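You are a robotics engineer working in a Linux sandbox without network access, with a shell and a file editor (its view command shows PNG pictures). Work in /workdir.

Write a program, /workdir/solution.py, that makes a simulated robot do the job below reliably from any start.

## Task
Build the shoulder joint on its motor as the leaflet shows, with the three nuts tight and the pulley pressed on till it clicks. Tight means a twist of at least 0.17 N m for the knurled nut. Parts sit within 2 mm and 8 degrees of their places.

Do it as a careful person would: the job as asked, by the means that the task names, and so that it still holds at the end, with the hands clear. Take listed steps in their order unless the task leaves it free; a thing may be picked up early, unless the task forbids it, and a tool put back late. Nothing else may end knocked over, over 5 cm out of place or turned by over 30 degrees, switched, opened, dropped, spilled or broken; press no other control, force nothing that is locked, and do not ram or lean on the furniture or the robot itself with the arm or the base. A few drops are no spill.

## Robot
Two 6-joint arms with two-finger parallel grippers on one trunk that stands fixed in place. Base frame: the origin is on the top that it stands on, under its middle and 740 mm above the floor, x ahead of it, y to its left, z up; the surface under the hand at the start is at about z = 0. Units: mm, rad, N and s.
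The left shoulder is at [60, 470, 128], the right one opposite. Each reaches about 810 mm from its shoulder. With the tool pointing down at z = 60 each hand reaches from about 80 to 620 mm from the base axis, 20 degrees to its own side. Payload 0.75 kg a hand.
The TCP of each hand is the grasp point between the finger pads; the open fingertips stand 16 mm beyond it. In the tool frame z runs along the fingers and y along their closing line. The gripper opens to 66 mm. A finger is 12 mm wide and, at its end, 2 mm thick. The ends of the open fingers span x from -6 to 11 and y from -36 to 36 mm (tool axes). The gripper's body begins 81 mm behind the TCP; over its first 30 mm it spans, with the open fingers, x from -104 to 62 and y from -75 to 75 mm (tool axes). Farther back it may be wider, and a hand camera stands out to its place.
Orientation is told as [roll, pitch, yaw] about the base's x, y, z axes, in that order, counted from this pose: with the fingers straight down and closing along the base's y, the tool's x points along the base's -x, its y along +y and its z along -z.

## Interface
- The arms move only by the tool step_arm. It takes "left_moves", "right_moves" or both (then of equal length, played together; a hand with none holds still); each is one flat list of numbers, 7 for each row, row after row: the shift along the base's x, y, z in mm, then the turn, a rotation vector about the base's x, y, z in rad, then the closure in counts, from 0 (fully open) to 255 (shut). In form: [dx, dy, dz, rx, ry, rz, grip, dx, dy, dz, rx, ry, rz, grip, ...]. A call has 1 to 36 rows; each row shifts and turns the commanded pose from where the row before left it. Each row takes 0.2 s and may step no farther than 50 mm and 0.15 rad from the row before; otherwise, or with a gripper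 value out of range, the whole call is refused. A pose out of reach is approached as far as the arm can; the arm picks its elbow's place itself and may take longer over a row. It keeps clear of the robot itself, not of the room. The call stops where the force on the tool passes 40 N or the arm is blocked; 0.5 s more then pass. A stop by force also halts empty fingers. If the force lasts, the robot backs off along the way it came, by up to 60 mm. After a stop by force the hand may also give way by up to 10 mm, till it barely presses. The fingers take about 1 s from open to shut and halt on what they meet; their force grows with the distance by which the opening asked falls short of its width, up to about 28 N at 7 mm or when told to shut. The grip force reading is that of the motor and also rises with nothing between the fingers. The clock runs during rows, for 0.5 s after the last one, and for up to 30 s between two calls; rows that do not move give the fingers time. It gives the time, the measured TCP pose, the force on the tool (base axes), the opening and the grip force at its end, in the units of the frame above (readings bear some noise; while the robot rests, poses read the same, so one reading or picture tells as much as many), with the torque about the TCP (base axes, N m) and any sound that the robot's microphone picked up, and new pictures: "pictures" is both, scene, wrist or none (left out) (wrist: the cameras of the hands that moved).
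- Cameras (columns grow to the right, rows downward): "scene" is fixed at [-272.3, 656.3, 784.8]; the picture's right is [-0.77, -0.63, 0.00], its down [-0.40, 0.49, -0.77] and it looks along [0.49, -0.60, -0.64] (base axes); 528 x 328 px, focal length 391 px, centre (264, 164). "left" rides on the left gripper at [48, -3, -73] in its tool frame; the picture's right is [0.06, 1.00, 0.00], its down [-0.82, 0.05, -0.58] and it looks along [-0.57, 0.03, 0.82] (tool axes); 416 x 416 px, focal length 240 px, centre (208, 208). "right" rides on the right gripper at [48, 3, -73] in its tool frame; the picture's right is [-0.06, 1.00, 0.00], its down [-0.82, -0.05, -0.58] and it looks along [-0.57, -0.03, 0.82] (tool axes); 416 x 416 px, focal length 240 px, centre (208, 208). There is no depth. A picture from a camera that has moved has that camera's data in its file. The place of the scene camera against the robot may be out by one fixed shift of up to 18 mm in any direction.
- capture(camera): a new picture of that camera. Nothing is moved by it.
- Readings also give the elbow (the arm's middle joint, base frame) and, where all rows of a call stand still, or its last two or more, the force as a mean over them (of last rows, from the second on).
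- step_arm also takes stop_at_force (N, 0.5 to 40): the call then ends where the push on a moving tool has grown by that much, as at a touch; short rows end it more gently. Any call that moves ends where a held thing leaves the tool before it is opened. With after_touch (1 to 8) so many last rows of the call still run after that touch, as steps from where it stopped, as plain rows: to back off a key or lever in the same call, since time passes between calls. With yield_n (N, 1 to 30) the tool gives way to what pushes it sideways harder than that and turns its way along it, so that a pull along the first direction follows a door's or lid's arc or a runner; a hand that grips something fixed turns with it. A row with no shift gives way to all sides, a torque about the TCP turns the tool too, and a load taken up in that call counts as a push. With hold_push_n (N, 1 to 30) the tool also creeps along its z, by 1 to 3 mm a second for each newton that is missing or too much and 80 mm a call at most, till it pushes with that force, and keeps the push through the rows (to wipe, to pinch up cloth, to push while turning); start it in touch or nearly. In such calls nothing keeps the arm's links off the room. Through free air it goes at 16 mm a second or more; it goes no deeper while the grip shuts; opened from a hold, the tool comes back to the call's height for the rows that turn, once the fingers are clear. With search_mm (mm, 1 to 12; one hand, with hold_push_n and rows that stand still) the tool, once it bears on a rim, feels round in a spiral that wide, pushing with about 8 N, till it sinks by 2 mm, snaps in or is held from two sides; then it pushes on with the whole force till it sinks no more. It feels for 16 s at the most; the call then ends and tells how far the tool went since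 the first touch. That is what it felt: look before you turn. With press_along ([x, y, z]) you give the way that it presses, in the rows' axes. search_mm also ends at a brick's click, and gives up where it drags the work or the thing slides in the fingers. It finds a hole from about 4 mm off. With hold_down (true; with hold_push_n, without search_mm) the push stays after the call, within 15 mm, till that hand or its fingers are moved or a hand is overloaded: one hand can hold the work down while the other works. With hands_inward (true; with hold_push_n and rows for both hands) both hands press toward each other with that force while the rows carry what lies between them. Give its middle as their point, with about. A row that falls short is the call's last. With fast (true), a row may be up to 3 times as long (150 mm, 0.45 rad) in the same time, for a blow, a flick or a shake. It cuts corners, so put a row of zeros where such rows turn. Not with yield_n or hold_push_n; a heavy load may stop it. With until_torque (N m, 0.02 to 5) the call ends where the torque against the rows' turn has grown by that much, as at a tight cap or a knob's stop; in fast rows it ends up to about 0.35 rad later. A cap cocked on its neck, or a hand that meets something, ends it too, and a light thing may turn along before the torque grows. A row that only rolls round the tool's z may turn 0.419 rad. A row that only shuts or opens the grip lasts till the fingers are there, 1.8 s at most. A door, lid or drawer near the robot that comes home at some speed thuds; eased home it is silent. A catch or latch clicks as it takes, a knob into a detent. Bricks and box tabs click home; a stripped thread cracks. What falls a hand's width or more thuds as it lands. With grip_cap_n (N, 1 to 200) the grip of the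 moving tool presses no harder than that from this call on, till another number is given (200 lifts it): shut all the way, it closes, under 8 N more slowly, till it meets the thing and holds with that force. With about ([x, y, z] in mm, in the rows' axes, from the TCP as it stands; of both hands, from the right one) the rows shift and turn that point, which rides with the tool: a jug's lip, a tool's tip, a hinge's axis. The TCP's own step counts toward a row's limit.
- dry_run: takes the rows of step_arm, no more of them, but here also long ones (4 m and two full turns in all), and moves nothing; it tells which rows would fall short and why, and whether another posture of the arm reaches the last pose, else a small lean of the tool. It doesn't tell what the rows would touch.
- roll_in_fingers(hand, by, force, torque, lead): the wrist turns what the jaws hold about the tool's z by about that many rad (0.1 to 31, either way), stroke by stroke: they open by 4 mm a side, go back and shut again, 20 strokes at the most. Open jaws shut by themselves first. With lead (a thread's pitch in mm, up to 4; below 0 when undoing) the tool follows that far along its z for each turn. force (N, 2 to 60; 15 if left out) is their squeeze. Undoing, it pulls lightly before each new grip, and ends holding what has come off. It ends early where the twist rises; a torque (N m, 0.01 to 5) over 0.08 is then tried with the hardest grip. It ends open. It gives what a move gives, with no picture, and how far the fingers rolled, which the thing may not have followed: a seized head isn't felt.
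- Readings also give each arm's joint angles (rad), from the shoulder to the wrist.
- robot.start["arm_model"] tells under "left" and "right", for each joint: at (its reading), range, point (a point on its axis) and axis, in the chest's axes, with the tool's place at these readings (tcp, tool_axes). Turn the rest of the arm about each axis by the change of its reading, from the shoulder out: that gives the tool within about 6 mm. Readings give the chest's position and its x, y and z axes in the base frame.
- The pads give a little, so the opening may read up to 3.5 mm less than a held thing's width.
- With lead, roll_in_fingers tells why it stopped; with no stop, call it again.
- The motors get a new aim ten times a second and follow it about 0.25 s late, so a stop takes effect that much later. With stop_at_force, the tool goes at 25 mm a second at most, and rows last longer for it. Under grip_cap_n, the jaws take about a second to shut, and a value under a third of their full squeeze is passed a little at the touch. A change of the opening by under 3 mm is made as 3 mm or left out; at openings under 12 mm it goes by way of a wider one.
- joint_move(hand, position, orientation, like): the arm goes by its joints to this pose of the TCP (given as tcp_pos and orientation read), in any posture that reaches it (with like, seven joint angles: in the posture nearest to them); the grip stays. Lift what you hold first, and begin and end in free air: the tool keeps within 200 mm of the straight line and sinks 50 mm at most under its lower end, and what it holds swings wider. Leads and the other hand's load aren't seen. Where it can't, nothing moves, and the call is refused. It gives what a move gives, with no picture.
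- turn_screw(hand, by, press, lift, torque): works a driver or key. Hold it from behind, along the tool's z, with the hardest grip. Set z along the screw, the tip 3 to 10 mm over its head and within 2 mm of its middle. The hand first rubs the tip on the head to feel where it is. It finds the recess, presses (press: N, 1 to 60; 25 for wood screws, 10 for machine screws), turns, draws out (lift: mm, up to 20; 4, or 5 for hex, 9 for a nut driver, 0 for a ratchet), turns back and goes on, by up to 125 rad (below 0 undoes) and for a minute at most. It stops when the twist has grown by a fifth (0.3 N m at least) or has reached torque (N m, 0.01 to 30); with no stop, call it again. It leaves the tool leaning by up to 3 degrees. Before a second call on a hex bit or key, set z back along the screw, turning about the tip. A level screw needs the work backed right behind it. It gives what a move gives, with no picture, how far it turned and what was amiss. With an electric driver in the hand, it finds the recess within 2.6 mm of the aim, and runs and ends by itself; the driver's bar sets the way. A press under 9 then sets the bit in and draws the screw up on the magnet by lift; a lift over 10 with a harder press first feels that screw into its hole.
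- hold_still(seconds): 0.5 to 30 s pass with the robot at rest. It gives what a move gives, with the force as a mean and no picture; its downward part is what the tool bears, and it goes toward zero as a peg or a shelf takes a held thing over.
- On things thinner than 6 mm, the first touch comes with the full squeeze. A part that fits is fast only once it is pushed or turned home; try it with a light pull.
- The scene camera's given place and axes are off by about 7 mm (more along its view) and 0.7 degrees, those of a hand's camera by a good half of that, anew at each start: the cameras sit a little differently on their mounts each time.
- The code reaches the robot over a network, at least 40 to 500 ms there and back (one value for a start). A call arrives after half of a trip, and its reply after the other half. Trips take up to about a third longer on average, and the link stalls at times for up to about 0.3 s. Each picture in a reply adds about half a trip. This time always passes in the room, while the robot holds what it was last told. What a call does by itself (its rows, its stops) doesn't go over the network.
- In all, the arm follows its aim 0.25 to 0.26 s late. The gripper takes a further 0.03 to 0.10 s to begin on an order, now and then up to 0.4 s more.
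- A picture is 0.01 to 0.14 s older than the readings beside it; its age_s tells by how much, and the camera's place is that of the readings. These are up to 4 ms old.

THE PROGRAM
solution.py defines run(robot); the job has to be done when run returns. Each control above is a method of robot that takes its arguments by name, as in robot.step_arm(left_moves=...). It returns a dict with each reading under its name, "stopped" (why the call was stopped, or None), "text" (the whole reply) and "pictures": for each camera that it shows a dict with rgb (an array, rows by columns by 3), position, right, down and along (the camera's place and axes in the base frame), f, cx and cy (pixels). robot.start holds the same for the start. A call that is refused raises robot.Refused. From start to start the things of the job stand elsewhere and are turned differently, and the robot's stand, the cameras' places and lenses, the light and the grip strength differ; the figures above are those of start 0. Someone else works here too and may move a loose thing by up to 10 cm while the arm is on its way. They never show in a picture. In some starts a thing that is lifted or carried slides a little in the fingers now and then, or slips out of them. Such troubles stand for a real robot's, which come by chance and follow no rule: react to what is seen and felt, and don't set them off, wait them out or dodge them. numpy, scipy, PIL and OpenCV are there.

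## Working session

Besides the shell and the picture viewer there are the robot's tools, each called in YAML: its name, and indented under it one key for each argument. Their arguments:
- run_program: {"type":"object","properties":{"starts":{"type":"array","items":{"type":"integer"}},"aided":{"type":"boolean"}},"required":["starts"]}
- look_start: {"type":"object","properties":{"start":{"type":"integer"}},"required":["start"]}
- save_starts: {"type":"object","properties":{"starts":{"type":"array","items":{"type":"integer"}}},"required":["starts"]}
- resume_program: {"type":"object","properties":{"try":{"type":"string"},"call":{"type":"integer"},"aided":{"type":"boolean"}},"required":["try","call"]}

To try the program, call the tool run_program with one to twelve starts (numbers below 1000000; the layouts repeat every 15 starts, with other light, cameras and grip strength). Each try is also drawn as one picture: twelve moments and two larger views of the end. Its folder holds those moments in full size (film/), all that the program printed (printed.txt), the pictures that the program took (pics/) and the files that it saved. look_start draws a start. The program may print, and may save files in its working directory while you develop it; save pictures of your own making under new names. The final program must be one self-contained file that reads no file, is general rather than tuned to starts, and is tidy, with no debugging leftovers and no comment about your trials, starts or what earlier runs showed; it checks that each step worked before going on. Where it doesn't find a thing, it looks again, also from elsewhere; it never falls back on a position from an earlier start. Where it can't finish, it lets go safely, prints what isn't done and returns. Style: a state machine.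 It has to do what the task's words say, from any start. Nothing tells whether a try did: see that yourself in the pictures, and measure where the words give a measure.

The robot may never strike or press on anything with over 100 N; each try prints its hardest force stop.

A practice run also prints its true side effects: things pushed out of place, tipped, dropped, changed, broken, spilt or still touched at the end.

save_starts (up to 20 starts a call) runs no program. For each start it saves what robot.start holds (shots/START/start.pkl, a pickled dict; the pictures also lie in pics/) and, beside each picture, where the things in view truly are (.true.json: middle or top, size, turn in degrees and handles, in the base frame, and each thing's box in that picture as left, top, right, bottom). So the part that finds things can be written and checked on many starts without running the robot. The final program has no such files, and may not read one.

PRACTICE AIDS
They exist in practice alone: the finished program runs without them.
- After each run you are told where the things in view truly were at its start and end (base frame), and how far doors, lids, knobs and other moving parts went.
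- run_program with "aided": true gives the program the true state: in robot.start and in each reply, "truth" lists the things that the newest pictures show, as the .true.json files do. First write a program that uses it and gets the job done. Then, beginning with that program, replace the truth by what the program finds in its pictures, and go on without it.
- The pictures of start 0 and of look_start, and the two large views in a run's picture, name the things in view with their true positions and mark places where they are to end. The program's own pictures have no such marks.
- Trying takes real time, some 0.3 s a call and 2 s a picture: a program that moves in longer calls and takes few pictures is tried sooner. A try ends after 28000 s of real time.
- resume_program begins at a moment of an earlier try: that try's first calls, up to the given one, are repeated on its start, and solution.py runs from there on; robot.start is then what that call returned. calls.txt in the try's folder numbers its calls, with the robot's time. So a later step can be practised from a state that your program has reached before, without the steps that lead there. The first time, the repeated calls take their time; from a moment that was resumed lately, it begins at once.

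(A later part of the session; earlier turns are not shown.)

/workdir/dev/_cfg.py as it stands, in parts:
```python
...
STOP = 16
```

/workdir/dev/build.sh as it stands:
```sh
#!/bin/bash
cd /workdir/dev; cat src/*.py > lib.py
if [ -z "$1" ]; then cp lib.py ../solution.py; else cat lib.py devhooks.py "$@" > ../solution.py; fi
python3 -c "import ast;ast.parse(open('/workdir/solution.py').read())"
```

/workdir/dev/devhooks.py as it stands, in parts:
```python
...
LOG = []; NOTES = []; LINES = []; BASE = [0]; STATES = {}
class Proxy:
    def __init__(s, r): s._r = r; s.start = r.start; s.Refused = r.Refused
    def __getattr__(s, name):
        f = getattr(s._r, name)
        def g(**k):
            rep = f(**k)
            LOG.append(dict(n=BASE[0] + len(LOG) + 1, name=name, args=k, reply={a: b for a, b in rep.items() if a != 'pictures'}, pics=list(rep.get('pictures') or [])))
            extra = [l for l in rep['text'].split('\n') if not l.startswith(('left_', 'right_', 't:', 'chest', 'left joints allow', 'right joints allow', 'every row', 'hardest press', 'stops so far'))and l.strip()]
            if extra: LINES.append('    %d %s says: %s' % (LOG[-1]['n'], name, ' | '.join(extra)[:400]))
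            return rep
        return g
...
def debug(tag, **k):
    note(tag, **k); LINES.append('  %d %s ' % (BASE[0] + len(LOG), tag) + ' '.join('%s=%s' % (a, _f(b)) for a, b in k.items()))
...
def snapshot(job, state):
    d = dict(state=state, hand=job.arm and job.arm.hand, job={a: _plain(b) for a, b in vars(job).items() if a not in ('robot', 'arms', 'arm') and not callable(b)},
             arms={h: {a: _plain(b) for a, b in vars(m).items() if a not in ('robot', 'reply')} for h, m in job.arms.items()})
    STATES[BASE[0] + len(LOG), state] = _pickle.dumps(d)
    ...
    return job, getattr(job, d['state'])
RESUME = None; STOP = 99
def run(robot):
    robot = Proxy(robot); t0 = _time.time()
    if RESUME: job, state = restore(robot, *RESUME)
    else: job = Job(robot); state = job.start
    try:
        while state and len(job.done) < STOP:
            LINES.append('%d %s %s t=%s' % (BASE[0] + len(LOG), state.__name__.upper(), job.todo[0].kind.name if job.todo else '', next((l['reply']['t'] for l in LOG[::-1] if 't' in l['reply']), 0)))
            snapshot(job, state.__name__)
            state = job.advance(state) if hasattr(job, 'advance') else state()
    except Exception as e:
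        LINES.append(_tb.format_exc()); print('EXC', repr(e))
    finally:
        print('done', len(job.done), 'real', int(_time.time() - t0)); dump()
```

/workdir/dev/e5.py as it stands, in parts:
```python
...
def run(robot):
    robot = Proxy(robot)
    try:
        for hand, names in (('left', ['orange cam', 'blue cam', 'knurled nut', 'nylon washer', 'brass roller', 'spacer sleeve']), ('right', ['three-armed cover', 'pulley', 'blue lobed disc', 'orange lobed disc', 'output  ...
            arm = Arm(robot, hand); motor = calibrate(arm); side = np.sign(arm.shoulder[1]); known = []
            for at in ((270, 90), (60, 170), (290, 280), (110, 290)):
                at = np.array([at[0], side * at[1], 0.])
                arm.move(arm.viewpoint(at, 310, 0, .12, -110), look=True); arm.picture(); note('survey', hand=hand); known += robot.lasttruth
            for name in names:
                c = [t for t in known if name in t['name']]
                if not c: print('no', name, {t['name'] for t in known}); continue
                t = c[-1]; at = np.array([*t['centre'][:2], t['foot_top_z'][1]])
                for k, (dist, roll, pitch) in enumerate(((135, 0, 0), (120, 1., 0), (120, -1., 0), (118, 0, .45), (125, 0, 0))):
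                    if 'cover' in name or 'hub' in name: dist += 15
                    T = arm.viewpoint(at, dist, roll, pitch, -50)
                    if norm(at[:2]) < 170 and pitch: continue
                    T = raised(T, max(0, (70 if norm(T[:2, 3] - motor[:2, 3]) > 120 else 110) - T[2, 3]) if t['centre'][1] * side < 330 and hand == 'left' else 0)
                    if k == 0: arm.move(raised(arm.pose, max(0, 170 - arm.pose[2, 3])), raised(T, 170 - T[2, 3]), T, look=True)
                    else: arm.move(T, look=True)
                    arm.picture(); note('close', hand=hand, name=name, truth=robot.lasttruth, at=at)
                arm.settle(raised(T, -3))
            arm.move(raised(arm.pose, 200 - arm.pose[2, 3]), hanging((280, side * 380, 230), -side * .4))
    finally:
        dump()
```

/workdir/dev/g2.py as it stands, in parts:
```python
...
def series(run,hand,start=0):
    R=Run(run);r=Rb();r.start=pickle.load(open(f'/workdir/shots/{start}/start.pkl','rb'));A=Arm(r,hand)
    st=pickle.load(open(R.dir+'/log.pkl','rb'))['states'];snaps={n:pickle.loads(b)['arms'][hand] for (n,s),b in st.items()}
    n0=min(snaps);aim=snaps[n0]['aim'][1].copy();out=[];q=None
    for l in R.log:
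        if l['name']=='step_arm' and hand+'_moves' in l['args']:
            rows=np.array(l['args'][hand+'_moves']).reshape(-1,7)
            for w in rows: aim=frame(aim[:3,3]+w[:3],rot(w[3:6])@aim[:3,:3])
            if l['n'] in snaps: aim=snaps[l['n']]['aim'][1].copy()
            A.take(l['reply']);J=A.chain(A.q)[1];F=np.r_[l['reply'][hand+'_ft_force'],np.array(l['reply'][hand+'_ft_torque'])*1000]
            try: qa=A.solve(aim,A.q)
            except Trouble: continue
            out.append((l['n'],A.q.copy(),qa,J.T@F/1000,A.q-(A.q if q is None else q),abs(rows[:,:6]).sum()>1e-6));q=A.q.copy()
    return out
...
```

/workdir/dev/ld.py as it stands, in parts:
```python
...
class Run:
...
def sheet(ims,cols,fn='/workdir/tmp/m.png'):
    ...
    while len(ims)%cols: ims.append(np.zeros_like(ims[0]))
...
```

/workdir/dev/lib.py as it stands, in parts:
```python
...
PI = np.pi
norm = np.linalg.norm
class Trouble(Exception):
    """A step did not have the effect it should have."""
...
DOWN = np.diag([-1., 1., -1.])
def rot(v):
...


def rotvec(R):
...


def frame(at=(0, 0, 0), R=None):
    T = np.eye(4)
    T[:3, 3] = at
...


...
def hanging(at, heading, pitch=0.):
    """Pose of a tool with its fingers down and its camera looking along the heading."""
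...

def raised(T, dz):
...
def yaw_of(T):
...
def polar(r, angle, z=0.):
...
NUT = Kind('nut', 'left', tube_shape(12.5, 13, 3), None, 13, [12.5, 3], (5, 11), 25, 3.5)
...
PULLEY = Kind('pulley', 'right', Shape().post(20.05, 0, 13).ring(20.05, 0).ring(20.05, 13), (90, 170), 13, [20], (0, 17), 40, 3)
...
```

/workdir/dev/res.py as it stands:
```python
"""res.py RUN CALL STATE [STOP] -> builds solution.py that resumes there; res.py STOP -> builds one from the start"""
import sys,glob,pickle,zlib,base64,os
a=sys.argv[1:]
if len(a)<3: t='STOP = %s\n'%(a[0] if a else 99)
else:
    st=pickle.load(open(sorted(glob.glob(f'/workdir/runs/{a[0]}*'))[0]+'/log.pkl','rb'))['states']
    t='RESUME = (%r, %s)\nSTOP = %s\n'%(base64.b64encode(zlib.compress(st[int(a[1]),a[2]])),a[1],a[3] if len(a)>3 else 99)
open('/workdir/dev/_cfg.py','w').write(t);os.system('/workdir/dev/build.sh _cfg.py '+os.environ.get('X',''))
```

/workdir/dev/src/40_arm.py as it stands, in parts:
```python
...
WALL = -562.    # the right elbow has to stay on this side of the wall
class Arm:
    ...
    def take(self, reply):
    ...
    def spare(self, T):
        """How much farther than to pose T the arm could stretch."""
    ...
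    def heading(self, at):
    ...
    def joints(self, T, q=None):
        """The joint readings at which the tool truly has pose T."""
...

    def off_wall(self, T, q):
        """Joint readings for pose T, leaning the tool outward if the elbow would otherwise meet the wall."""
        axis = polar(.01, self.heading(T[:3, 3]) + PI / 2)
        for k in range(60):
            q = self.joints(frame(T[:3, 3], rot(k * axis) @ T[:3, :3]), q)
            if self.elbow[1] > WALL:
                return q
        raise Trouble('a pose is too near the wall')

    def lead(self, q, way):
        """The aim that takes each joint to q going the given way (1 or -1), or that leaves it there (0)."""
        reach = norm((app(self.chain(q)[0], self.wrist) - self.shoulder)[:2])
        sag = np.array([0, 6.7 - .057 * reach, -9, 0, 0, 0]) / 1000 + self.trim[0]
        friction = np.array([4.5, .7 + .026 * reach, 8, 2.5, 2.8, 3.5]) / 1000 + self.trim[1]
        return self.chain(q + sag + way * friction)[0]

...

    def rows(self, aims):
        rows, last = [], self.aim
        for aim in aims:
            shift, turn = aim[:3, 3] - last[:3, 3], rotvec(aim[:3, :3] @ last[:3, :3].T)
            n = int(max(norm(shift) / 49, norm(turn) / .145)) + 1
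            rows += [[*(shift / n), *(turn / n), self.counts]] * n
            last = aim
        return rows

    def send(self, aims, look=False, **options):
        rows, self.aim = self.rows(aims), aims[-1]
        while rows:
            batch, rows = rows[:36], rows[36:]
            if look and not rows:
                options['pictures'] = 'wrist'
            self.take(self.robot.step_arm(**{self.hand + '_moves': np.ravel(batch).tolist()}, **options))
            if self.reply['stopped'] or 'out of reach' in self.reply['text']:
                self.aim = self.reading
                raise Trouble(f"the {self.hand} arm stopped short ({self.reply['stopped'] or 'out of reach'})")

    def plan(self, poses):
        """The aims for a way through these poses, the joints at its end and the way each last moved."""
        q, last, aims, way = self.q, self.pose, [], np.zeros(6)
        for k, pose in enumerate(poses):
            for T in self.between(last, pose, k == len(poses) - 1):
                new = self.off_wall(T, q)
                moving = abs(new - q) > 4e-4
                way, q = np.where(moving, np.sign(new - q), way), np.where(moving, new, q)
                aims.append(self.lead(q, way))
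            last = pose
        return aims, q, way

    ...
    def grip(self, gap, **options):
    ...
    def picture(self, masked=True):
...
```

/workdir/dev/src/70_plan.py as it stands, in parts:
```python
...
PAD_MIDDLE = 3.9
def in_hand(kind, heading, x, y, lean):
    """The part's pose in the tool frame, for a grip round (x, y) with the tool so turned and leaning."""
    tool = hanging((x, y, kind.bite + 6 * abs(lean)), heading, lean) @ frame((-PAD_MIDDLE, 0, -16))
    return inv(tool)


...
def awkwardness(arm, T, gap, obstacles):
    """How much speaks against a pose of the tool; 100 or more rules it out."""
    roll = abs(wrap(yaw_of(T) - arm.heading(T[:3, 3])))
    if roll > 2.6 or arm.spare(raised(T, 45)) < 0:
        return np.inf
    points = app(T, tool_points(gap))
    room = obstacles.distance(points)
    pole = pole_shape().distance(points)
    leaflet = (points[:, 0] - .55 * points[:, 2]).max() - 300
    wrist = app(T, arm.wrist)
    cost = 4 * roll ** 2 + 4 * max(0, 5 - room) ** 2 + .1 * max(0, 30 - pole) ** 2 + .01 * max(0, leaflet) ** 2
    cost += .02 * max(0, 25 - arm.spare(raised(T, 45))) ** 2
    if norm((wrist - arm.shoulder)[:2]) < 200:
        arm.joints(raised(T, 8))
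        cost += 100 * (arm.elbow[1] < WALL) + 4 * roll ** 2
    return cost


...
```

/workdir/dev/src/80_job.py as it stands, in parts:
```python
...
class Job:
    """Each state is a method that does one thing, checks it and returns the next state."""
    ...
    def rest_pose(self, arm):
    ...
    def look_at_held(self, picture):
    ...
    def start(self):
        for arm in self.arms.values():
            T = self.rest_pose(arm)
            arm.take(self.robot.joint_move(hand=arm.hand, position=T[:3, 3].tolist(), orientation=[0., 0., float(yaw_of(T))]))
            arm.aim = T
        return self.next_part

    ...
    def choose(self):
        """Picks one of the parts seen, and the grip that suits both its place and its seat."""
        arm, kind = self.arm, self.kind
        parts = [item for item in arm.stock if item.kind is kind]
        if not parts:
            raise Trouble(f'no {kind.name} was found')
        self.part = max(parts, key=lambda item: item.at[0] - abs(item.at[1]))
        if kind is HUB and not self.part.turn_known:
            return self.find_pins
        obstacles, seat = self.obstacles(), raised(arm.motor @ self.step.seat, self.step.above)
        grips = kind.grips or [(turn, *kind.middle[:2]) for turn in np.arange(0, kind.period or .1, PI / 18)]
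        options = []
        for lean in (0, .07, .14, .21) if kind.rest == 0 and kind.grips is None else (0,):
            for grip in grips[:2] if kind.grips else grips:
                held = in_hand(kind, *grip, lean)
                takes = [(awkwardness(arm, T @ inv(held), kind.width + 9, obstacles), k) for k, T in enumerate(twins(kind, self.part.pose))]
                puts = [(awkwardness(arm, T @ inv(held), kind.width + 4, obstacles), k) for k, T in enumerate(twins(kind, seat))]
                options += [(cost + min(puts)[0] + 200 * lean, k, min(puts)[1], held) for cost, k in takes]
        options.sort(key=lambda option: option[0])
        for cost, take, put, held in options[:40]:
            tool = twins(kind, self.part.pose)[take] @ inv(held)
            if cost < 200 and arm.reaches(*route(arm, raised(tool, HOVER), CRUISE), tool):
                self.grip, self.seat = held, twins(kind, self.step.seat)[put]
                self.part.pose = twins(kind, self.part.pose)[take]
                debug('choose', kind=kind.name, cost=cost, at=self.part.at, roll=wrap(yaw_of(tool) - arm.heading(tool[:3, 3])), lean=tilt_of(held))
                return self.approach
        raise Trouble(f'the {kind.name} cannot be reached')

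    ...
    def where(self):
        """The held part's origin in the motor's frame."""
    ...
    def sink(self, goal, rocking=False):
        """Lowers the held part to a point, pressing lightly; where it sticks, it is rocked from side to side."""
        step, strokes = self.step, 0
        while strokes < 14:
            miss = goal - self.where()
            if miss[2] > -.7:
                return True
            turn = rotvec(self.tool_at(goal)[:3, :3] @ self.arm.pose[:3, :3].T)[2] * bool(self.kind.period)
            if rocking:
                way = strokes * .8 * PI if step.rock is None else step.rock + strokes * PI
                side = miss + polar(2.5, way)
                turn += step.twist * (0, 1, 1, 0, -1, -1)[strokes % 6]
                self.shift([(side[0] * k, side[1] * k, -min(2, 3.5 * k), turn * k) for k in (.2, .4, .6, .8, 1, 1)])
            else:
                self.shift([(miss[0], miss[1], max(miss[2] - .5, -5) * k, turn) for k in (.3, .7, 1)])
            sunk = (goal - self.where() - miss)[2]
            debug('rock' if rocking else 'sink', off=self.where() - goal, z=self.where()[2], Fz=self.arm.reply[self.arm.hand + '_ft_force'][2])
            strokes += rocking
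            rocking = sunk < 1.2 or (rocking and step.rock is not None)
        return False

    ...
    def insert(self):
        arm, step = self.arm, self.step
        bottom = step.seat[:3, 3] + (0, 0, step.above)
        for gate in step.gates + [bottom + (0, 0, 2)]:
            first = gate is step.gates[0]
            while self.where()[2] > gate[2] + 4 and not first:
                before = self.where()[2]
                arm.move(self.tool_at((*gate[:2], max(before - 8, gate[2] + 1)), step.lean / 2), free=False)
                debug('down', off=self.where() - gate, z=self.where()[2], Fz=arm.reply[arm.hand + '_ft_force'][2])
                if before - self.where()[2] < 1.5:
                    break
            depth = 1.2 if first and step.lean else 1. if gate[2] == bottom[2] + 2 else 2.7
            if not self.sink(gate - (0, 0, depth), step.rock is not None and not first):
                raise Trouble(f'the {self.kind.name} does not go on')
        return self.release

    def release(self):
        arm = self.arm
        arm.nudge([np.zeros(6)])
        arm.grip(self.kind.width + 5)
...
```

```bash
cd /workdir/dev; python3 - <<'EOF'
p='src/40_arm.py';s=open(p).read()
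a=s.index('    def off_wall(self');b=s.index('    def lead(self')
s=s[:a]+'''    def passable(self, T, q):
        """Joint readings for pose T, leaning the tool where it is too far or the elbow would meet the wall."""
        axis = polar(.01 if self.spare(T) > 100 else -.01, self.heading(T[:3, 3]) + PI / 2)
        for k in range(60):
            leaning = frame(T[:3, 3], rot(k * axis) @ T[:3, :3])
            if self.spare(leaning) > 0:
                q = self.joints(leaning, q)
                if self.elbow[1] > WALL:
                    return q
        raise Trouble('a pose is out of reach')

'''+s[b:]
s=s.replace("self.off_wall(T, q)","self.passable(T, q)")
a=s.index('    def rows(self');b=s.index('        while rows:')
s=s[:a]+'''    def send(self, aims, look=False, **options):
        """Commands these poses in turn; shifts are whole tenths of a millimetre, as the robot takes them."""
        rows = []
        for aim in aims:
            turn = rotvec(aim[:3, :3] @ self.aim[:3, :3].T)
            n = int(max(norm(aim[:3, 3] - self.aim[:3, 3]) / 49, norm(turn) / .145)) + 1
            for left in range(n, 0, -1):
                shift = np.round((aim[:3, 3] - self.aim[:3, 3]) / left, 1)
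                rows.append([*shift, *(turn / n), self.counts])
                self.aim = frame(self.aim[:3, 3] + shift, aim[:3, :3])
'''+s[b:]
s=s.replace("6.7 - .057 * reach, -9,","6.7 - .057 * reach, -10,").replace("8, 2.5, 2.8, 3.5]) / 1000","8.5, 2.7, 3, 4]) / 1000")
s=s.replace('''    def plan(self, poses):''','''    def jump(self, T):
        """Goes by the joints to a pose in free air; after that the commanded pose is known again."""
        angles = Rotation.from_matrix(T[:3, :3] @ DOWN).as_euler('xyz').round(3)
        self.aim = frame(T[:3, 3].round(1), Rotation.from_euler('xyz', angles).as_matrix() @ DOWN)
        like = np.insert(self.joints(T), 2, 0.).tolist()
        self.take(self.robot.joint_move(hand=self.hand, position=self.aim[:3, 3].tolist(), orientation=angles.tolist(), like=like))

    def plan(self, poses):''')
open(p,'w').write(s)

p='src/70_plan.py';s=open(p).read()
s=s.replace("arm.spare(raised(T, 45)) < 0:","arm.spare(raised(T, 15)) < 0:")
s=s.replace("frame((-PAD_MIDDLE, 0, -16))","frame((-(1. if kind is NUT else PAD_MIDDLE), 0, -16))")
open(p,'w').write(s)

p='src/80_job.py';s=open(p).read()
a=s.index("            T = self.rest_pose(arm)\n");b=s.index("        return self.next_part",a)
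s=s[:a]+"            arm.jump(self.rest_pose(arm))\n"+s[b:]
s=s.replace("if kind.rest == 0 and kind.grips is None else (0,)","if kind is not NUT and kind.grips is None else (0,)")
s=s.replace('''                raise Trouble(f'the {self.kind.name} does not go on')
        return self.release
''','''                raise Trouble(f'the {self.kind.name} does not go on')
        if not step.above:
            self.shift([(0, 0, -2, 0), (0, 0, -5, 0)])
            debug('seated', off=self.where() - bottom, Fz=arm.reply[arm.hand + '_ft_force'][2])
        return self.release
''')
open(p,'w').write(s)
p='devhooks.py';s=open(p).read()
s=s.replace("RESUME = None; STOP = 99","RESUME = None; STOP = 99; SKIP = 0")
s=s.replace("else: job = Job(robot); state = job.start","else: job = Job(robot); state = job.start; job.todo = job.todo[SKIP:]")
open(p,'w').write(s)
EOF
cat > x3.py <<'EOF'
SKIP = 11
_ins = Job.insert
def _truth(arm, name):
    return [(t['centre'], t['foot_top_z'], t['yaw'], t['tilt']) for t in arm.reply.get('truth', []) if name in t['name'] and t['centre'][2] > 60]
def insert(self):
    arm, step, kind = self.arm, self.step, self.kind; h = arm.hand
    if kind not in (NUT, PULLEY): return _ins(self)
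    def rep(tag): debug(tag, off=self.where() - step.seat[:3, 3], F=arm.reply[h + '_ft_force'], T=arm.reply[h + '_ft_torque'], gap=arm.gap, q6=arm.q[5], t=arm.reply['t'], truth=_truth(arm, kind.name))
    for k in range(3):
        m = step.seat[:3, 3] - self.where()
        self.shift([(m[0], m[1], -4 * f, 0) for f in (.3, .7, 1)]); rep('sink')
    for k in range(3):
        m = step.seat[:3, 3] - self.where() + polar(2, k * 2.1)
        self.shift([(m[0] * f, m[1] * f, -2, 0) for f in (.3, .7, 1, 1)]); rep('rock')
    m = step.seat[:3, 3] - self.where()
    self.shift([(m[0] * .5, m[1] * .5, -2, 0)]); arm.send([arm.aim], look=True); rep('ready'); self.look_at_held(arm.picture())
    if kind is NUT:
        for by in (4, 12, 31, 31):
            arm.take(self.robot.roll_in_fingers(hand=h, by=by, lead=1., torque=.25)); rep('rolled'); text = arm.reply['text']
            arm.send([arm.aim], look=True); rep('after'); arm.picture()
            if by > 12 and 'no stop' not in text and ('twist' in text or 'torque of' in text): break
    else:
        for push in (10, 20, 30):
            arm.send([arm.aim] * 15, hold_push_n=push, look=True); rep('pushed'); arm.picture()
            if 'click' in arm.reply['text']: break
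    arm.grip(kind.width + 8); self.held = None; rep if 0 else 0
    arm.send([raised(arm.aim, dz) for dz in (10, 25, 45, 60, 60)]); arm.counts = 0
    arm.jump(hanging(arm.reading[:3, 3] * [.97, .97, 1], yaw_of(arm.reading)))
    return self.check
Job.insert = insert
EOF
X=x3.py python3 res.py
```

```text
(no output)
```

run_program:
  starts: [9,11,2]
  aided: true

```text
start 9: the program ran to its end; ended at 62 s after 18 calls; force stops 0; side effects: none; picture: runs/018_start9/film.png
truly, at the start (base frame, mm): shoulder motor middle [200.0, -16.0, 43.0], turned -70.0 degrees; brass roller middle [29.0, 295.0, 19.0], turned -101.0 degrees; brass roller middle [19.0, 246.0, 19.0], turned -101.0 degrees; brass roller middle [9.0, 197.0, 19.0], turned -101.0 degrees; brass roller middle [-1.0, 148.0, 19.0], turned -101.0 degrees; brass roller middle [78.0, 286.0, 19.0], turned -101.0 degrees; brass roller middle [68.0, 237.0, 19.0], turned -101.0 degrees; spacer sleeve middle [58.0, 188.0, 23.0], turned -101.0 degrees; spacer sleeve middle [48.0, 139.0, 23.0], turned -101.0 degrees; spacer sleeve middle [127.0, 276.0, 23.0], turned -101.0 degrees; nylon washer middle [97.0, 129.0, 17.0], turned -101.0 degrees; orange cam middle [208.0, 101.0, 5.0], turned -66.0 degrees; orange lobed disc middle [9.0, -124.0, 5.0], turned -109.0 degrees; blue cam middle [279.0, 106.0, 5.0], turned -57.0 degrees; blue lobed disc middle [27.0, -278.0, 5.0], turned -76.0 degrees; output hub middle [231.0, -378.0, 27.0], turned -108.0 degrees
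truly, at the end (base frame, mm): shoulder motor middle [200.0, -16.0, 43.0], turned -70.0 degrees; brass roller middle [29.0, 295.0, 19.0], turned -101.0 degrees; brass roller middle [19.0, 246.0, 19.0], turned -101.0 degrees; brass roller middle [9.0, 197.0, 19.0], turned -101.0 degrees; brass roller middle [-1.0, 148.0, 19.0], turned -101.0 degrees; brass roller middle [78.0, 286.0, 19.0], turned -101.0 degrees; brass roller middle [68.0, 237.0, 19.0], turned -101.0 degrees; spacer sleeve middle [58.0, 188.0, 23.0], turned -101.0 degrees; spacer sleeve middle [48.0, 139.0, 23.0], turned -101.0 degrees; spacer sleeve middle [127.0, 276.0, 23.0], turned -101.0 degrees; nylon washer middle [97.0, 129.0, 17.0], turned -101.0 degrees; orange cam middle [208.0, 101.0, 5.0], turned -66.0 degrees; orange lobed disc middle [9.0, -124.0, 5.0], turned -109.0 degrees; blue cam middle [279.0, 106.0, 5.0], turned -57.0 degrees; blue lobed disc middle [27.0, -278.0, 5.0], turned -76.0 degrees; output hub middle [231.0, -378.0, 27.0], turned -108.0 degrees
EXC Trouble('no hub was found')
done 0 real 52

start 11: the program ran to its end; ended at 54 s after 17 calls; force stops 0; side effects: none; picture: runs/018_start11/film.png
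truly, at the start (base frame, mm): shoulder motor middle [203.0, 61.0, 43.0], turned -83.0 degrees; brass roller middle [65.0, 341.0, 19.0], turned -88.0 degrees; brass roller middle [67.0, 291.0, 19.0], turned -88.0 degrees; brass roller middle [69.0, 241.0, 19.0], turned -88.0 degrees; brass roller middle [72.0, 191.0, 19.0], turned -88.0 degrees; brass roller middle [115.0, 343.0, 19.0], turned -88.0 degrees; brass roller middle [117.0, 293.0, 19.0], turned -88.0 degrees; spacer sleeve middle [119.0, 244.0, 23.0], turned -88.0 degrees; spacer sleeve middle [122.0, 194.0, 23.0], turned -88.0 degrees; spacer sleeve middle [165.0, 346.0, 23.0], turned -88.0 degrees; nylon washer middle [171.0, 196.0, 17.0], turned -88.0 degrees; orange cam middle [267.0, 166.0, 5.0], turned -90.0 degrees; orange lobed disc middle [78.0, -91.0, 5.0], turned -68.0 degrees; blue cam middle [346.0, 147.0, 5.0], turned -108.0 degrees; blue lobed disc middle [44.0, -214.0, 5.0], turned -49.0 degrees; output hub middle [132.0, -319.0, 27.0], turned -85.0 degrees
truly, at the end (base frame, mm): shoulder motor middle [203.0, 61.0, 43.0], turned -83.0 degrees; brass roller middle [65.0, 341.0, 19.0], turned -88.0 degrees; brass roller middle [67.0, 291.0, 19.0], turned -88.0 degrees; brass roller middle [69.0, 241.0, 19.0], turned -88.0 degrees; brass roller middle [72.0, 191.0, 19.0], turned -88.0 degrees; brass roller middle [115.0, 343.0, 19.0], turned -88.0 degrees; brass roller middle [117.0, 293.0, 19.0], turned -88.0 degrees; spacer sleeve middle [119.0, 244.0, 23.0], turned -88.0 degrees; spacer sleeve middle [122.0, 194.0, 23.0], turned -88.0 degrees; spacer sleeve middle [165.0, 346.0, 23.0], turned -88.0 degrees; nylon washer middle [171.0, 196.0, 17.0], turned -88.0 degrees; orange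 cam middle [267.0, 166.0, 5.0], turned -90.0 degrees; orange lobed disc middle [78.0, -91.0, 5.0], turned -68.0 degrees; blue cam middle [346.0, 147.0, 5.0], turned -108.0 degrees; blue lobed disc middle [44.0, -214.0, 5.0], turned -49.0 degrees; output hub middle [132.0, -319.0, 27.0], turned -85.0 degrees
EXC Trouble('the right arm stopped short (stopped in row 11 (right hand): the arm was blocked (upper arm on something outside); the commanded pose is now the measured one)')
done 0 real 44

start 2: the program did not end by itself; ended at 23564 s after 6010 calls; force stops 0; side effects: none; picture: runs/018_start2/film.png
truly, at the start (base frame, mm): shoulder motor middle [195.0, -22.0, 43.0], turned -103.0 degrees; brass roller middle [76.0, 276.0, 19.0], turned -87.0 degrees; brass roller middle [79.0, 226.0, 19.0], turned -87.0 degrees; brass roller middle [82.0, 176.0, 19.0], turned -87.0 degrees; brass roller middle [85.0, 126.0, 19.0], turned -87.0 degrees; brass roller middle [126.0, 279.0, 19.0], turned -87.0 degrees; brass roller middle [129.0, 229.0, 19.0], turned -87.0 degrees; spacer sleeve middle [132.0, 179.0, 23.0], turned -87.0 degrees; spacer sleeve middle [135.0, 129.0, 23.0], turned -87.0 degrees; spacer sleeve middle [176.0, 282.0, 23.0], turned -87.0 degrees; nylon washer middle [184.0, 132.0, 17.0], turned -87.0 degrees; orange cam middle [335.0, 15.0, 5.0], turned -75.0 degrees; orange lobed disc middle [105.0, -198.0, 5.0], turned -90.0 degrees; blue cam middle [278.0, 145.0, 5.0], turned -88.0 degrees; blue lobed disc middle [113.0, -293.0, 5.0], turned -83.0 degrees; output hub middle [12.0, -255.0, 27.0], turned -88.0 degrees
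truly, at the end (base frame, mm): shoulder motor middle [195.0, -22.0, 43.0], turned -103.0 degrees; brass roller middle [76.0, 276.0, 19.0], turned -87.0 degrees; brass roller middle [79.0, 226.0, 19.0], turned -87.0 degrees; brass roller middle [82.0, 176.0, 19.0], turned -87.0 degrees; brass roller middle [85.0, 126.0, 19.0], turned -87.0 degrees; brass roller middle [126.0, 279.0, 19.0], turned -87.0 degrees; brass roller middle [129.0, 229.0, 19.0], turned -87.0 degrees; spacer sleeve middle [132.0, 179.0, 23.0], turned -87.0 degrees; spacer sleeve middle [135.0, 129.0, 23.0], turned -87.0 degrees; spacer sleeve middle [176.0, 282.0, 23.0], turned -87.0 degrees; nylon washer middle [184.0, 132.0, 17.0], turned -87.0 degrees; orange cam middle [335.0, 15.0, 5.0], turned -75.0 degrees; orange lobed disc middle [105.0, -198.0, 5.0], turned -90.0 degrees; blue cam middle [278.0, 145.0, 5.0], turned -88.0 degrees; blue lobed disc middle [113.0, -293.0, 5.0], turned -83.0 degrees; output hub middle [12.0, -252.0, 27.0], turned -92.0 degrees
```

```bash
cd /workdir; cat runs/018_start9/trace.txt | cut -c1-330 | grep -v "refit\|held score\|motor score"
```

```text
0 START hub t=0
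2 NEXT_PART hub t=4.4
14 SURVEY hub t=40.6
  18 stock items=[('blue disc', 24, -276), ('cover', 221, -188), ('pulley', 156, -355), ('orange disc', 6, -126), ('blue cam', 278, 106)]
18 CHOOSE hub t=61.3
Traceback (most recent call last):
  File "solution.py", line 1261, in run
    state = job.advance(state) if hasattr(job, 'advance') else state()
                                                               ~~~~~^^
  File "solution.py", line 1022, in choose
    raise Trouble(f'no {kind.name} was found')
<run_path>.Trouble: no hub was found
```

```bash
cd /workdir/dev; python3 - <<'EOF'
p='devhooks.py';s=open(p).read()
s=s.replace("class Proxy:\n","class Overtime(BaseException): pass\nT0 = _time.time(); MAX_REAL = 2400; MAX_CALLS = 1300\nclass Proxy:\n")
s=s.replace("        def g(**k):\n            rep = f(**k)","        def g(**k):\n            if _time.time() - T0 > MAX_REAL or len(LOG) > MAX_CALLS: raise Overtime()\n            rep = f(**k)")
s=s.replace("    except Exception as e:\n        LINES","    except (Exception, Overtime) as e:\n        LINES")
s=s.replace("            snapshot(job, state.__name__)\n","            snapshot(job, state.__name__)\n            if _time.time() - T0 > MAX_REAL or len(LINES) > 6000: raise Overtime()\n")
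s=s.replace("robot = Proxy(robot); t0 = _time.time()","global T0\n    robot = Proxy(robot); T0 = t0 = _time.time()")
open(p,'w').write(s)
EOF
cd /workdir; ls runs/018_start2 | head; ls runs/018_start2/pics | wc -l; sed -n 1,50p runs/018_start2/calls.txt | tr '\n' ';'; echo; tail -3 runs/018_start2/calls.txt; cat runs/018_start11/trace.txt | head -12 | cut -c1-300; du -sh runs; df -h /workdir | tail -1; ls -la --time-style=full-iso runs/018_start9 runs/018_start11 | head -30
```

```text
calls.txt
film
film.png
pics
printed.txt
solution.py
8604
1 2.2 s joint_move;2 3.5 s joint_move;3 5.0 s step_arm;4 6.0 s step_arm;5 7.5 s step_arm;6 8.3 s step_arm;7 9.8 s step_arm;8 10.7 s step_arm;9 14.8 s step_arm;10 18.1 s step_arm;11 22.7 s step_arm;12 27.1 s step_arm;13 31.4 s step_arm;14 35.8 s step_arm;15 38.5 s step_arm;16 43.7 s step_arm;17 49.4 s step_arm;18 54.6 s step_arm;19 57.3 s dry_run;20 61.4 s step_arm;21 62.4 s dry_run;22 66.7 s step_arm;23 71.9 s step_arm;24 76.9 s step_arm;25 82.7 s step_arm;26 88.0 s step_arm;27 90.6 s dry_run;28 94.7 s step_arm;29 95.7 s dry_run;30 100.0 s step_arm;31 105.0 s step_arm;32 110.3 s step_arm;33 116.2 s step_arm;34 121.3 s step_arm;35 123.9 s dry_run;36 128.0 s step_arm;37 129.1 s dry_run;38 133.4 s step_arm;39 138.4 s step_arm;40 143.6 s step_arm;41 149.4 s step_arm;42 154.6 s step_arm;43 157.3 s dry_run;44 161.4 s step_arm;45 162.7 s dry_run;46 167.0 s step_arm;47 172.2 s step_arm;48 177.5 s step_arm;49 183.2 s step_arm;50 188.6 s step_arm;
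6008 23557.4 s step_arm
6009 23559.8 s step_arm
6010 23563.7 s step_arm
0 START hub t=0
2 NEXT_PART hub t=3.3
13 SURVEY hub t=32.9
    17 step_arm says: the right upper arm leant on something, up to 45 N | stopped in row 11 (right hand): the arm was blocked (upper arm on something outside); the commanded pose is now the measured one
Traceback (most recent call last):
  File "solution.py", line 1261, in run
    state = job.advance(state) if hasattr(job, 'advance') else state()
                                                               ~~~~~^^
  File "solution.py", line 1012, in survey
    self.travel(arm.viewpoint(at, 310, 0, .12, -110))
    ~~~~~~~~~~~^^^^^^^^^^^^^^^^^^^^^^^^^^^^^^^^^^^^^^
  File "solution.py", line 959, in travel
1.6G	runs
/dev/vda        252G  3.0G   79G   4% /
runs/018_start11:
total 1412
drwxr-xr-x  4 agent agent    4096 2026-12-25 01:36:07.726558441 +0000 .
drwxr-xr-x 28 agent agent    4096 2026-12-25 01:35:16.902556298 +0000 ..
-rw-r--r--  1 agent agent     312 1970-01-01 00:00:00.000000000 +0000 calls.txt
drwxr-xr-x  2 agent agent    4096 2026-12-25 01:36:07.714558441 +0000 film
-rw-r--r--  1 agent agent 1250574 1970-01-01 00:00:00.000000000 +0000 film.png
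-rw-r--r--  1 agent agent   98534 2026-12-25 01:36:02.672664723 +0000 log.pkl
drwxr-xr-x  2 agent agent    4096 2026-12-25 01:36:02.638010518 +0000 pics
-rw-r--r--  1 agent agent     189 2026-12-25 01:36:02.670558228 +0000 printed.txt
-rw-r--r--  1 agent agent   61176 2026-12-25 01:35:16.909187310 +0000 solution.py
-rw-r--r--  1 agent agent    1267 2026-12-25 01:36:02.673121233 +0000 trace.txt

runs/018_start9:
total 1428
drwxr-xr-x  4 agent agent    4096 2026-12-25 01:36:15.338558762 +0000 .
drwxr-xr-x 28 agent agent    4096 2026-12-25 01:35:16.902556298 +0000 ..
-rw-r--r--  1 agent agent     332 1970-01-01 00:00:00.000000000 +0000 calls.txt
drwxr-xr-x  2 agent agent    4096 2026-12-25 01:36:15.326558762 +0000 film
-rw-r--r--  1 agent agent 1260697 1970-01-01 00:00:00.000000000 +0000 film.png
-rw-r--r--  1 agent agent  109485 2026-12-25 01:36:10.033131228 +0000 log.pkl
drwxr-xr-x  2 agent agent    4096 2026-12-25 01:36:07.828197370 +0000 pics
-rw-r--r--  1 agent agent      47 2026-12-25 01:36:10.026558538 +0000 printed.txt
-rw-r--r--  1 agent agent   61176 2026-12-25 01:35:16.293439530 +0000 solution.py
-rw-r--r--  1 agent agent     563 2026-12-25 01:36:10.033557948 +0000 trace.txt
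```

View /workdir/runs/018_start2/film.png

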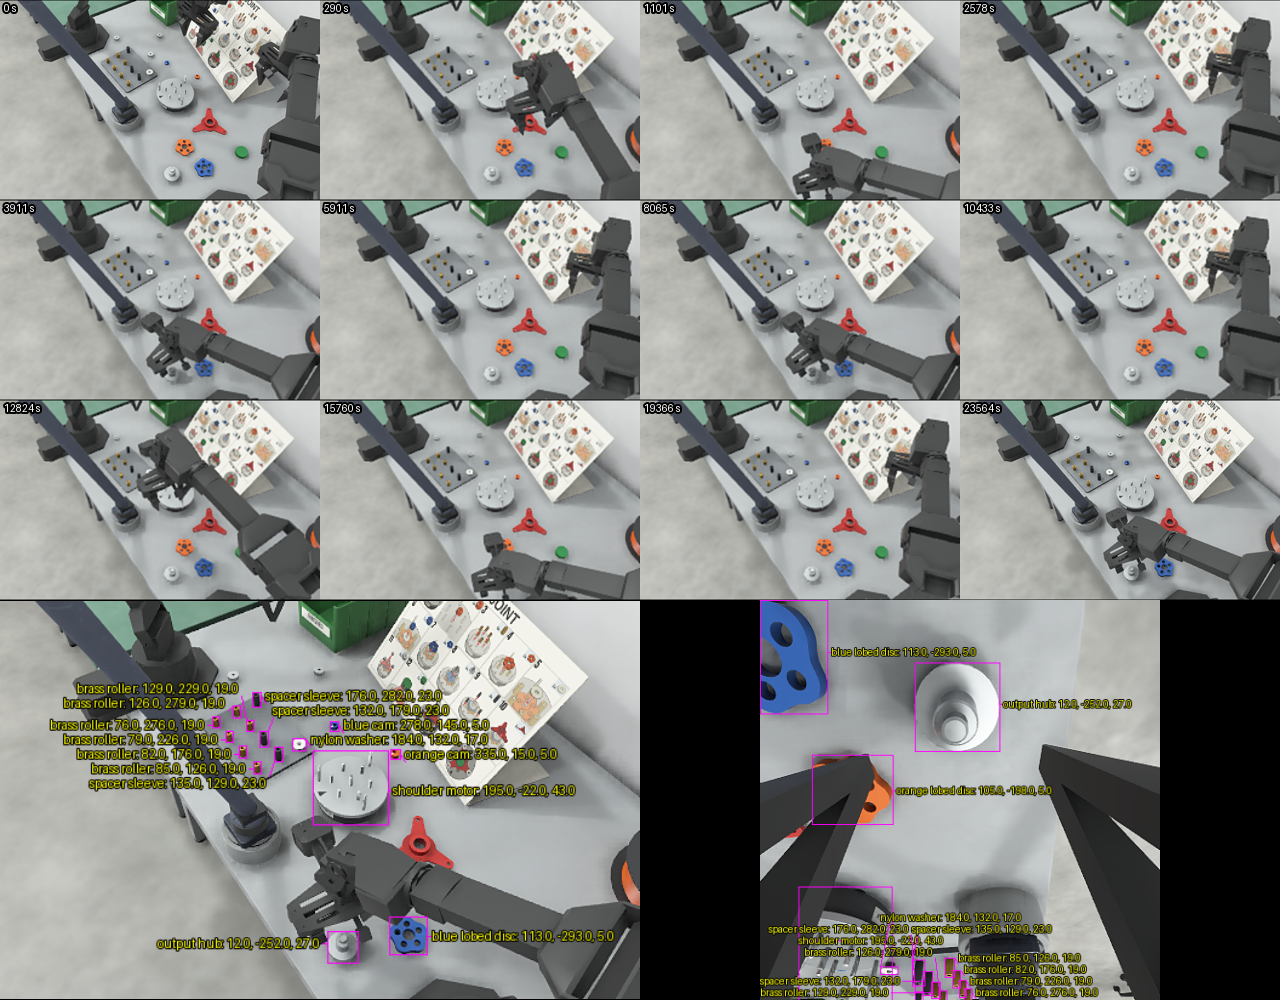

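```bash
cd /workdir; mkdir -p tmp/keep; ls runs/018_start2/pics | sort -n | head -60 | while read f; do cp runs/018_start2/pics/$f tmp/keep/; done; rm -rf runs/018_start2/pics; ls tmp/keep | tr '\n' ' '; cd dev; python3 - <<'EOF'
from ld import *
for run in('018_start11','018_start9'):
    R=Run(run)
    for l in R.log[8:]:
        r=l['reply'];print(l['n'],r['right_tcp_pos'],r['right_elbow'],r['right_joint angles'],r['chest position'])
import collections
P=collections.defaultdict(list)
for k in range(15):
    seen={}
    for f in glob.glob(f'/workdir/shots/{k}/pics/*.true.json'):
        for t in json.load(open(f))['things']: seen[t['name'],tuple(t['centre'])]=t
    for (n,c),t in seen.items(): P[n].append(c[:2])
for n,v in P.items():
    v=np.array(v);print(n,len(v),v.min(0),v.max(0))
ims=[cv2.imread(f'/workdir/runs/018_start11/pics/{f}')[...,::-1] for f in sorted(__import__('os').listdir('/workdir/runs/018_start11/pics')) if f.endswith('scene.png')][:1]
ims+=[np.array(Image.open(f).convert('RGB')) for f in sorted(glob.glob('/workdir/tmp/keep/*right.png'))[14:16]]
ims+=[np.array(Image.open(f).convert('RGB')) for f in sorted(glob.glob('/workdir/runs/018_start9/pics/*right.png'))[-4:]]
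sheet(ims,4)
EOF
```

```text
000_left.json 000_left.png 000_right.json 000_right.png 000_scene.json 000_scene.png 004_right.json 004_right.png 007_right.json 007_right.png 009_right.json 009_right.png 010_right.json 010_right.png 012_right.json 012_right.png 013_right.json 013_right.png 015_right.json 015_right.png 016_right.json 016_right.png 018_right.json 018_right.png 019_right.json 019_right.png 021_right.json 021_right.png 023_right.json 023_right.png 025_right.json 025_right.png 028_right.json 028_right.png 031_right.json 031_right.png 033_right.json 033_right.png 035_right.json 035_right.png 037_right.json 037_right.png 039_right.json 039_right.png 042_right.json 042_right.png 045_right.json 045_right.png 047_right.json 047_right.png 048_right.json 048_right.png 050_right.json 050_right.png 052_right.json 052_right.png 055_right.json 055_right.png 057_right.json 057_right.png 9 [181.0, -40.2, 217.4] [100.1, -329.1, 396.1] [1.295, 0.304, 0.0, 1.197, 0.002, 1.637, -0.007] [-0.1, 0.2, 128.0]
10 [200.4, 31.2, 148.4] [116.0, -256.1, 338.7] [1.314, 0.613, 0.0, 0.93, -0.044, 1.602, -0.003] [-0.1, 0.2, 128.0]
11 [227.6, 50.5, 138.5] [131.9, -232.1, 307.1] [1.278, 0.75, 0.0, 0.716, -0.051, 1.674, -1.251] [-0.1, 0.2, 128.0]
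12 [194.4, 16.1, 118.9] [99.2, -317.7, 391.0] [1.316, 0.342, 0.0, 1.503, -0.049, 0.998, -0.014] [-0.1, 0.2, 128.0]
13 [177.4, 58.1, 138.6] [108.0, -234.1, 317.1] [1.37, 0.71, 0.0, 0.789, -0.047, 1.637, 1.239] [-0.1, 0.2, 128.0]
14 [286.9, -85.5, 233.1] [145.0, -316.9, 379.0] [1.061, 0.412, 0.0, 0.984, -0.054, 1.866, -0.002] [-0.1, 0.2, 128.0]
15 [74.1, -157.6, 232.6] [60.0, -435.1, 432.1] [1.557, -0.082, 0.0, 1.656, -0.047, 1.679, -0.016] [-0.1, 0.2, 128.0]
16 [308.8, -282.5, 234.3] [86.0, -449.1, 431.9] [0.681, -0.086, 0.0, 1.655, -0.052, 1.686, -0.005] [-0.1, 0.2, 128.0]
17 [156.4, -273.2, 227.7] [39.0, -517.9, 429.0] [1.154, -0.37, 0.0, 1.955, -0.044, 1.698, -0.021] [-0.1, 0.2, 128.0]
9 [177.5, -37.6, 211.9] [99.1, -325.8, 395.1] [1.304, 0.316, 0.0, 1.199, 0.002, 1.632, 0.007] [-0.1, -0.2, 128.0]
10 [187.8, -39.0, 141.7] [104.0, -323.1, 392.9] [1.281, 0.33, 0.0, 1.414, 0.003, 1.396, 0.0] [-0.1, -0.2, 128.0]
11 [216.3, -29.2, 131.6] [117.2, -310.2, 382.0] [1.23, 0.393, 0.0, 1.349, 0.0, 1.389, -1.26] [-0.1, -0.2, 128.0]
12 [184.8, -54.0, 114.2] [88.1, -378.2, 417.9] [1.276, 0.126, 0.0, 1.834, 0.007, 0.878, -0.01] [-0.1, -0.2, 128.0]
13 [175.8, -14.5, 131.0] [103.1, -302.9, 381.0] [1.321, 0.403, 0.0, 1.333, 0.003, 1.398, 1.237] [-0.1, -0.2, 128.0]
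14 [195.0, -22.1, 128.2] [117.0, -281.0, 361.1] [1.278, 0.506, 0.0, 1.183, 0.002, 1.592, -0.002] [-0.1, -0.2, 128.0]
15 [277.8, -71.9, 228.0] [147.0, -313.0, 375.9] [1.068, 0.431, 0.0, 0.969, 0.007, 1.848, -0.003] [-0.1, -0.2, 128.0]
16 [57.3, -151.6, 229.3] [59.9, -431.1, 431.0] [1.576, -0.068, 0.0, 1.651, 0.003, 1.663, 0.0] [-0.1, -0.2, 128.0]
17 [300.9, -270.4, 228.2] [86.0, -448.1, 431.9] [0.689, -0.084, 0.0, 1.672, 0.005, 1.66, -0.007] [-0.1, -0.2, 128.0]
18 [114.0, -272.8, 227.8] [40.2, -541.0, 424.9] [1.302, -0.438, 0.0, 2.005, 0.002, 1.688, 0.002] [-0.1, -0.2, 128.0]
shoulder motor 15 [142. -22.] [218.  61.]
brass roller 88 [-11. 113.] [135. 343.]
spacer sleeve 44 [ 48. 123.] [179. 346.]
nylon washer 15 [ 97. 110.] [184. 196.]
orange cam 15 [208.  -2.] [354. 193.]
orange lobed disc 15 [   7. -198.] [126. -81.]
blue cam 14 [188.  53.] [364. 253.]
blue lobed disc 15 [   0. -293.] [ 174. -137.]
output hub 14 [ -11. -386.] [ 231. -218.]
three-armed cover 4 [ 226. -190.] [ 325. -148.]
knurled nut 1 [215. 245.] [215. 245.]
```

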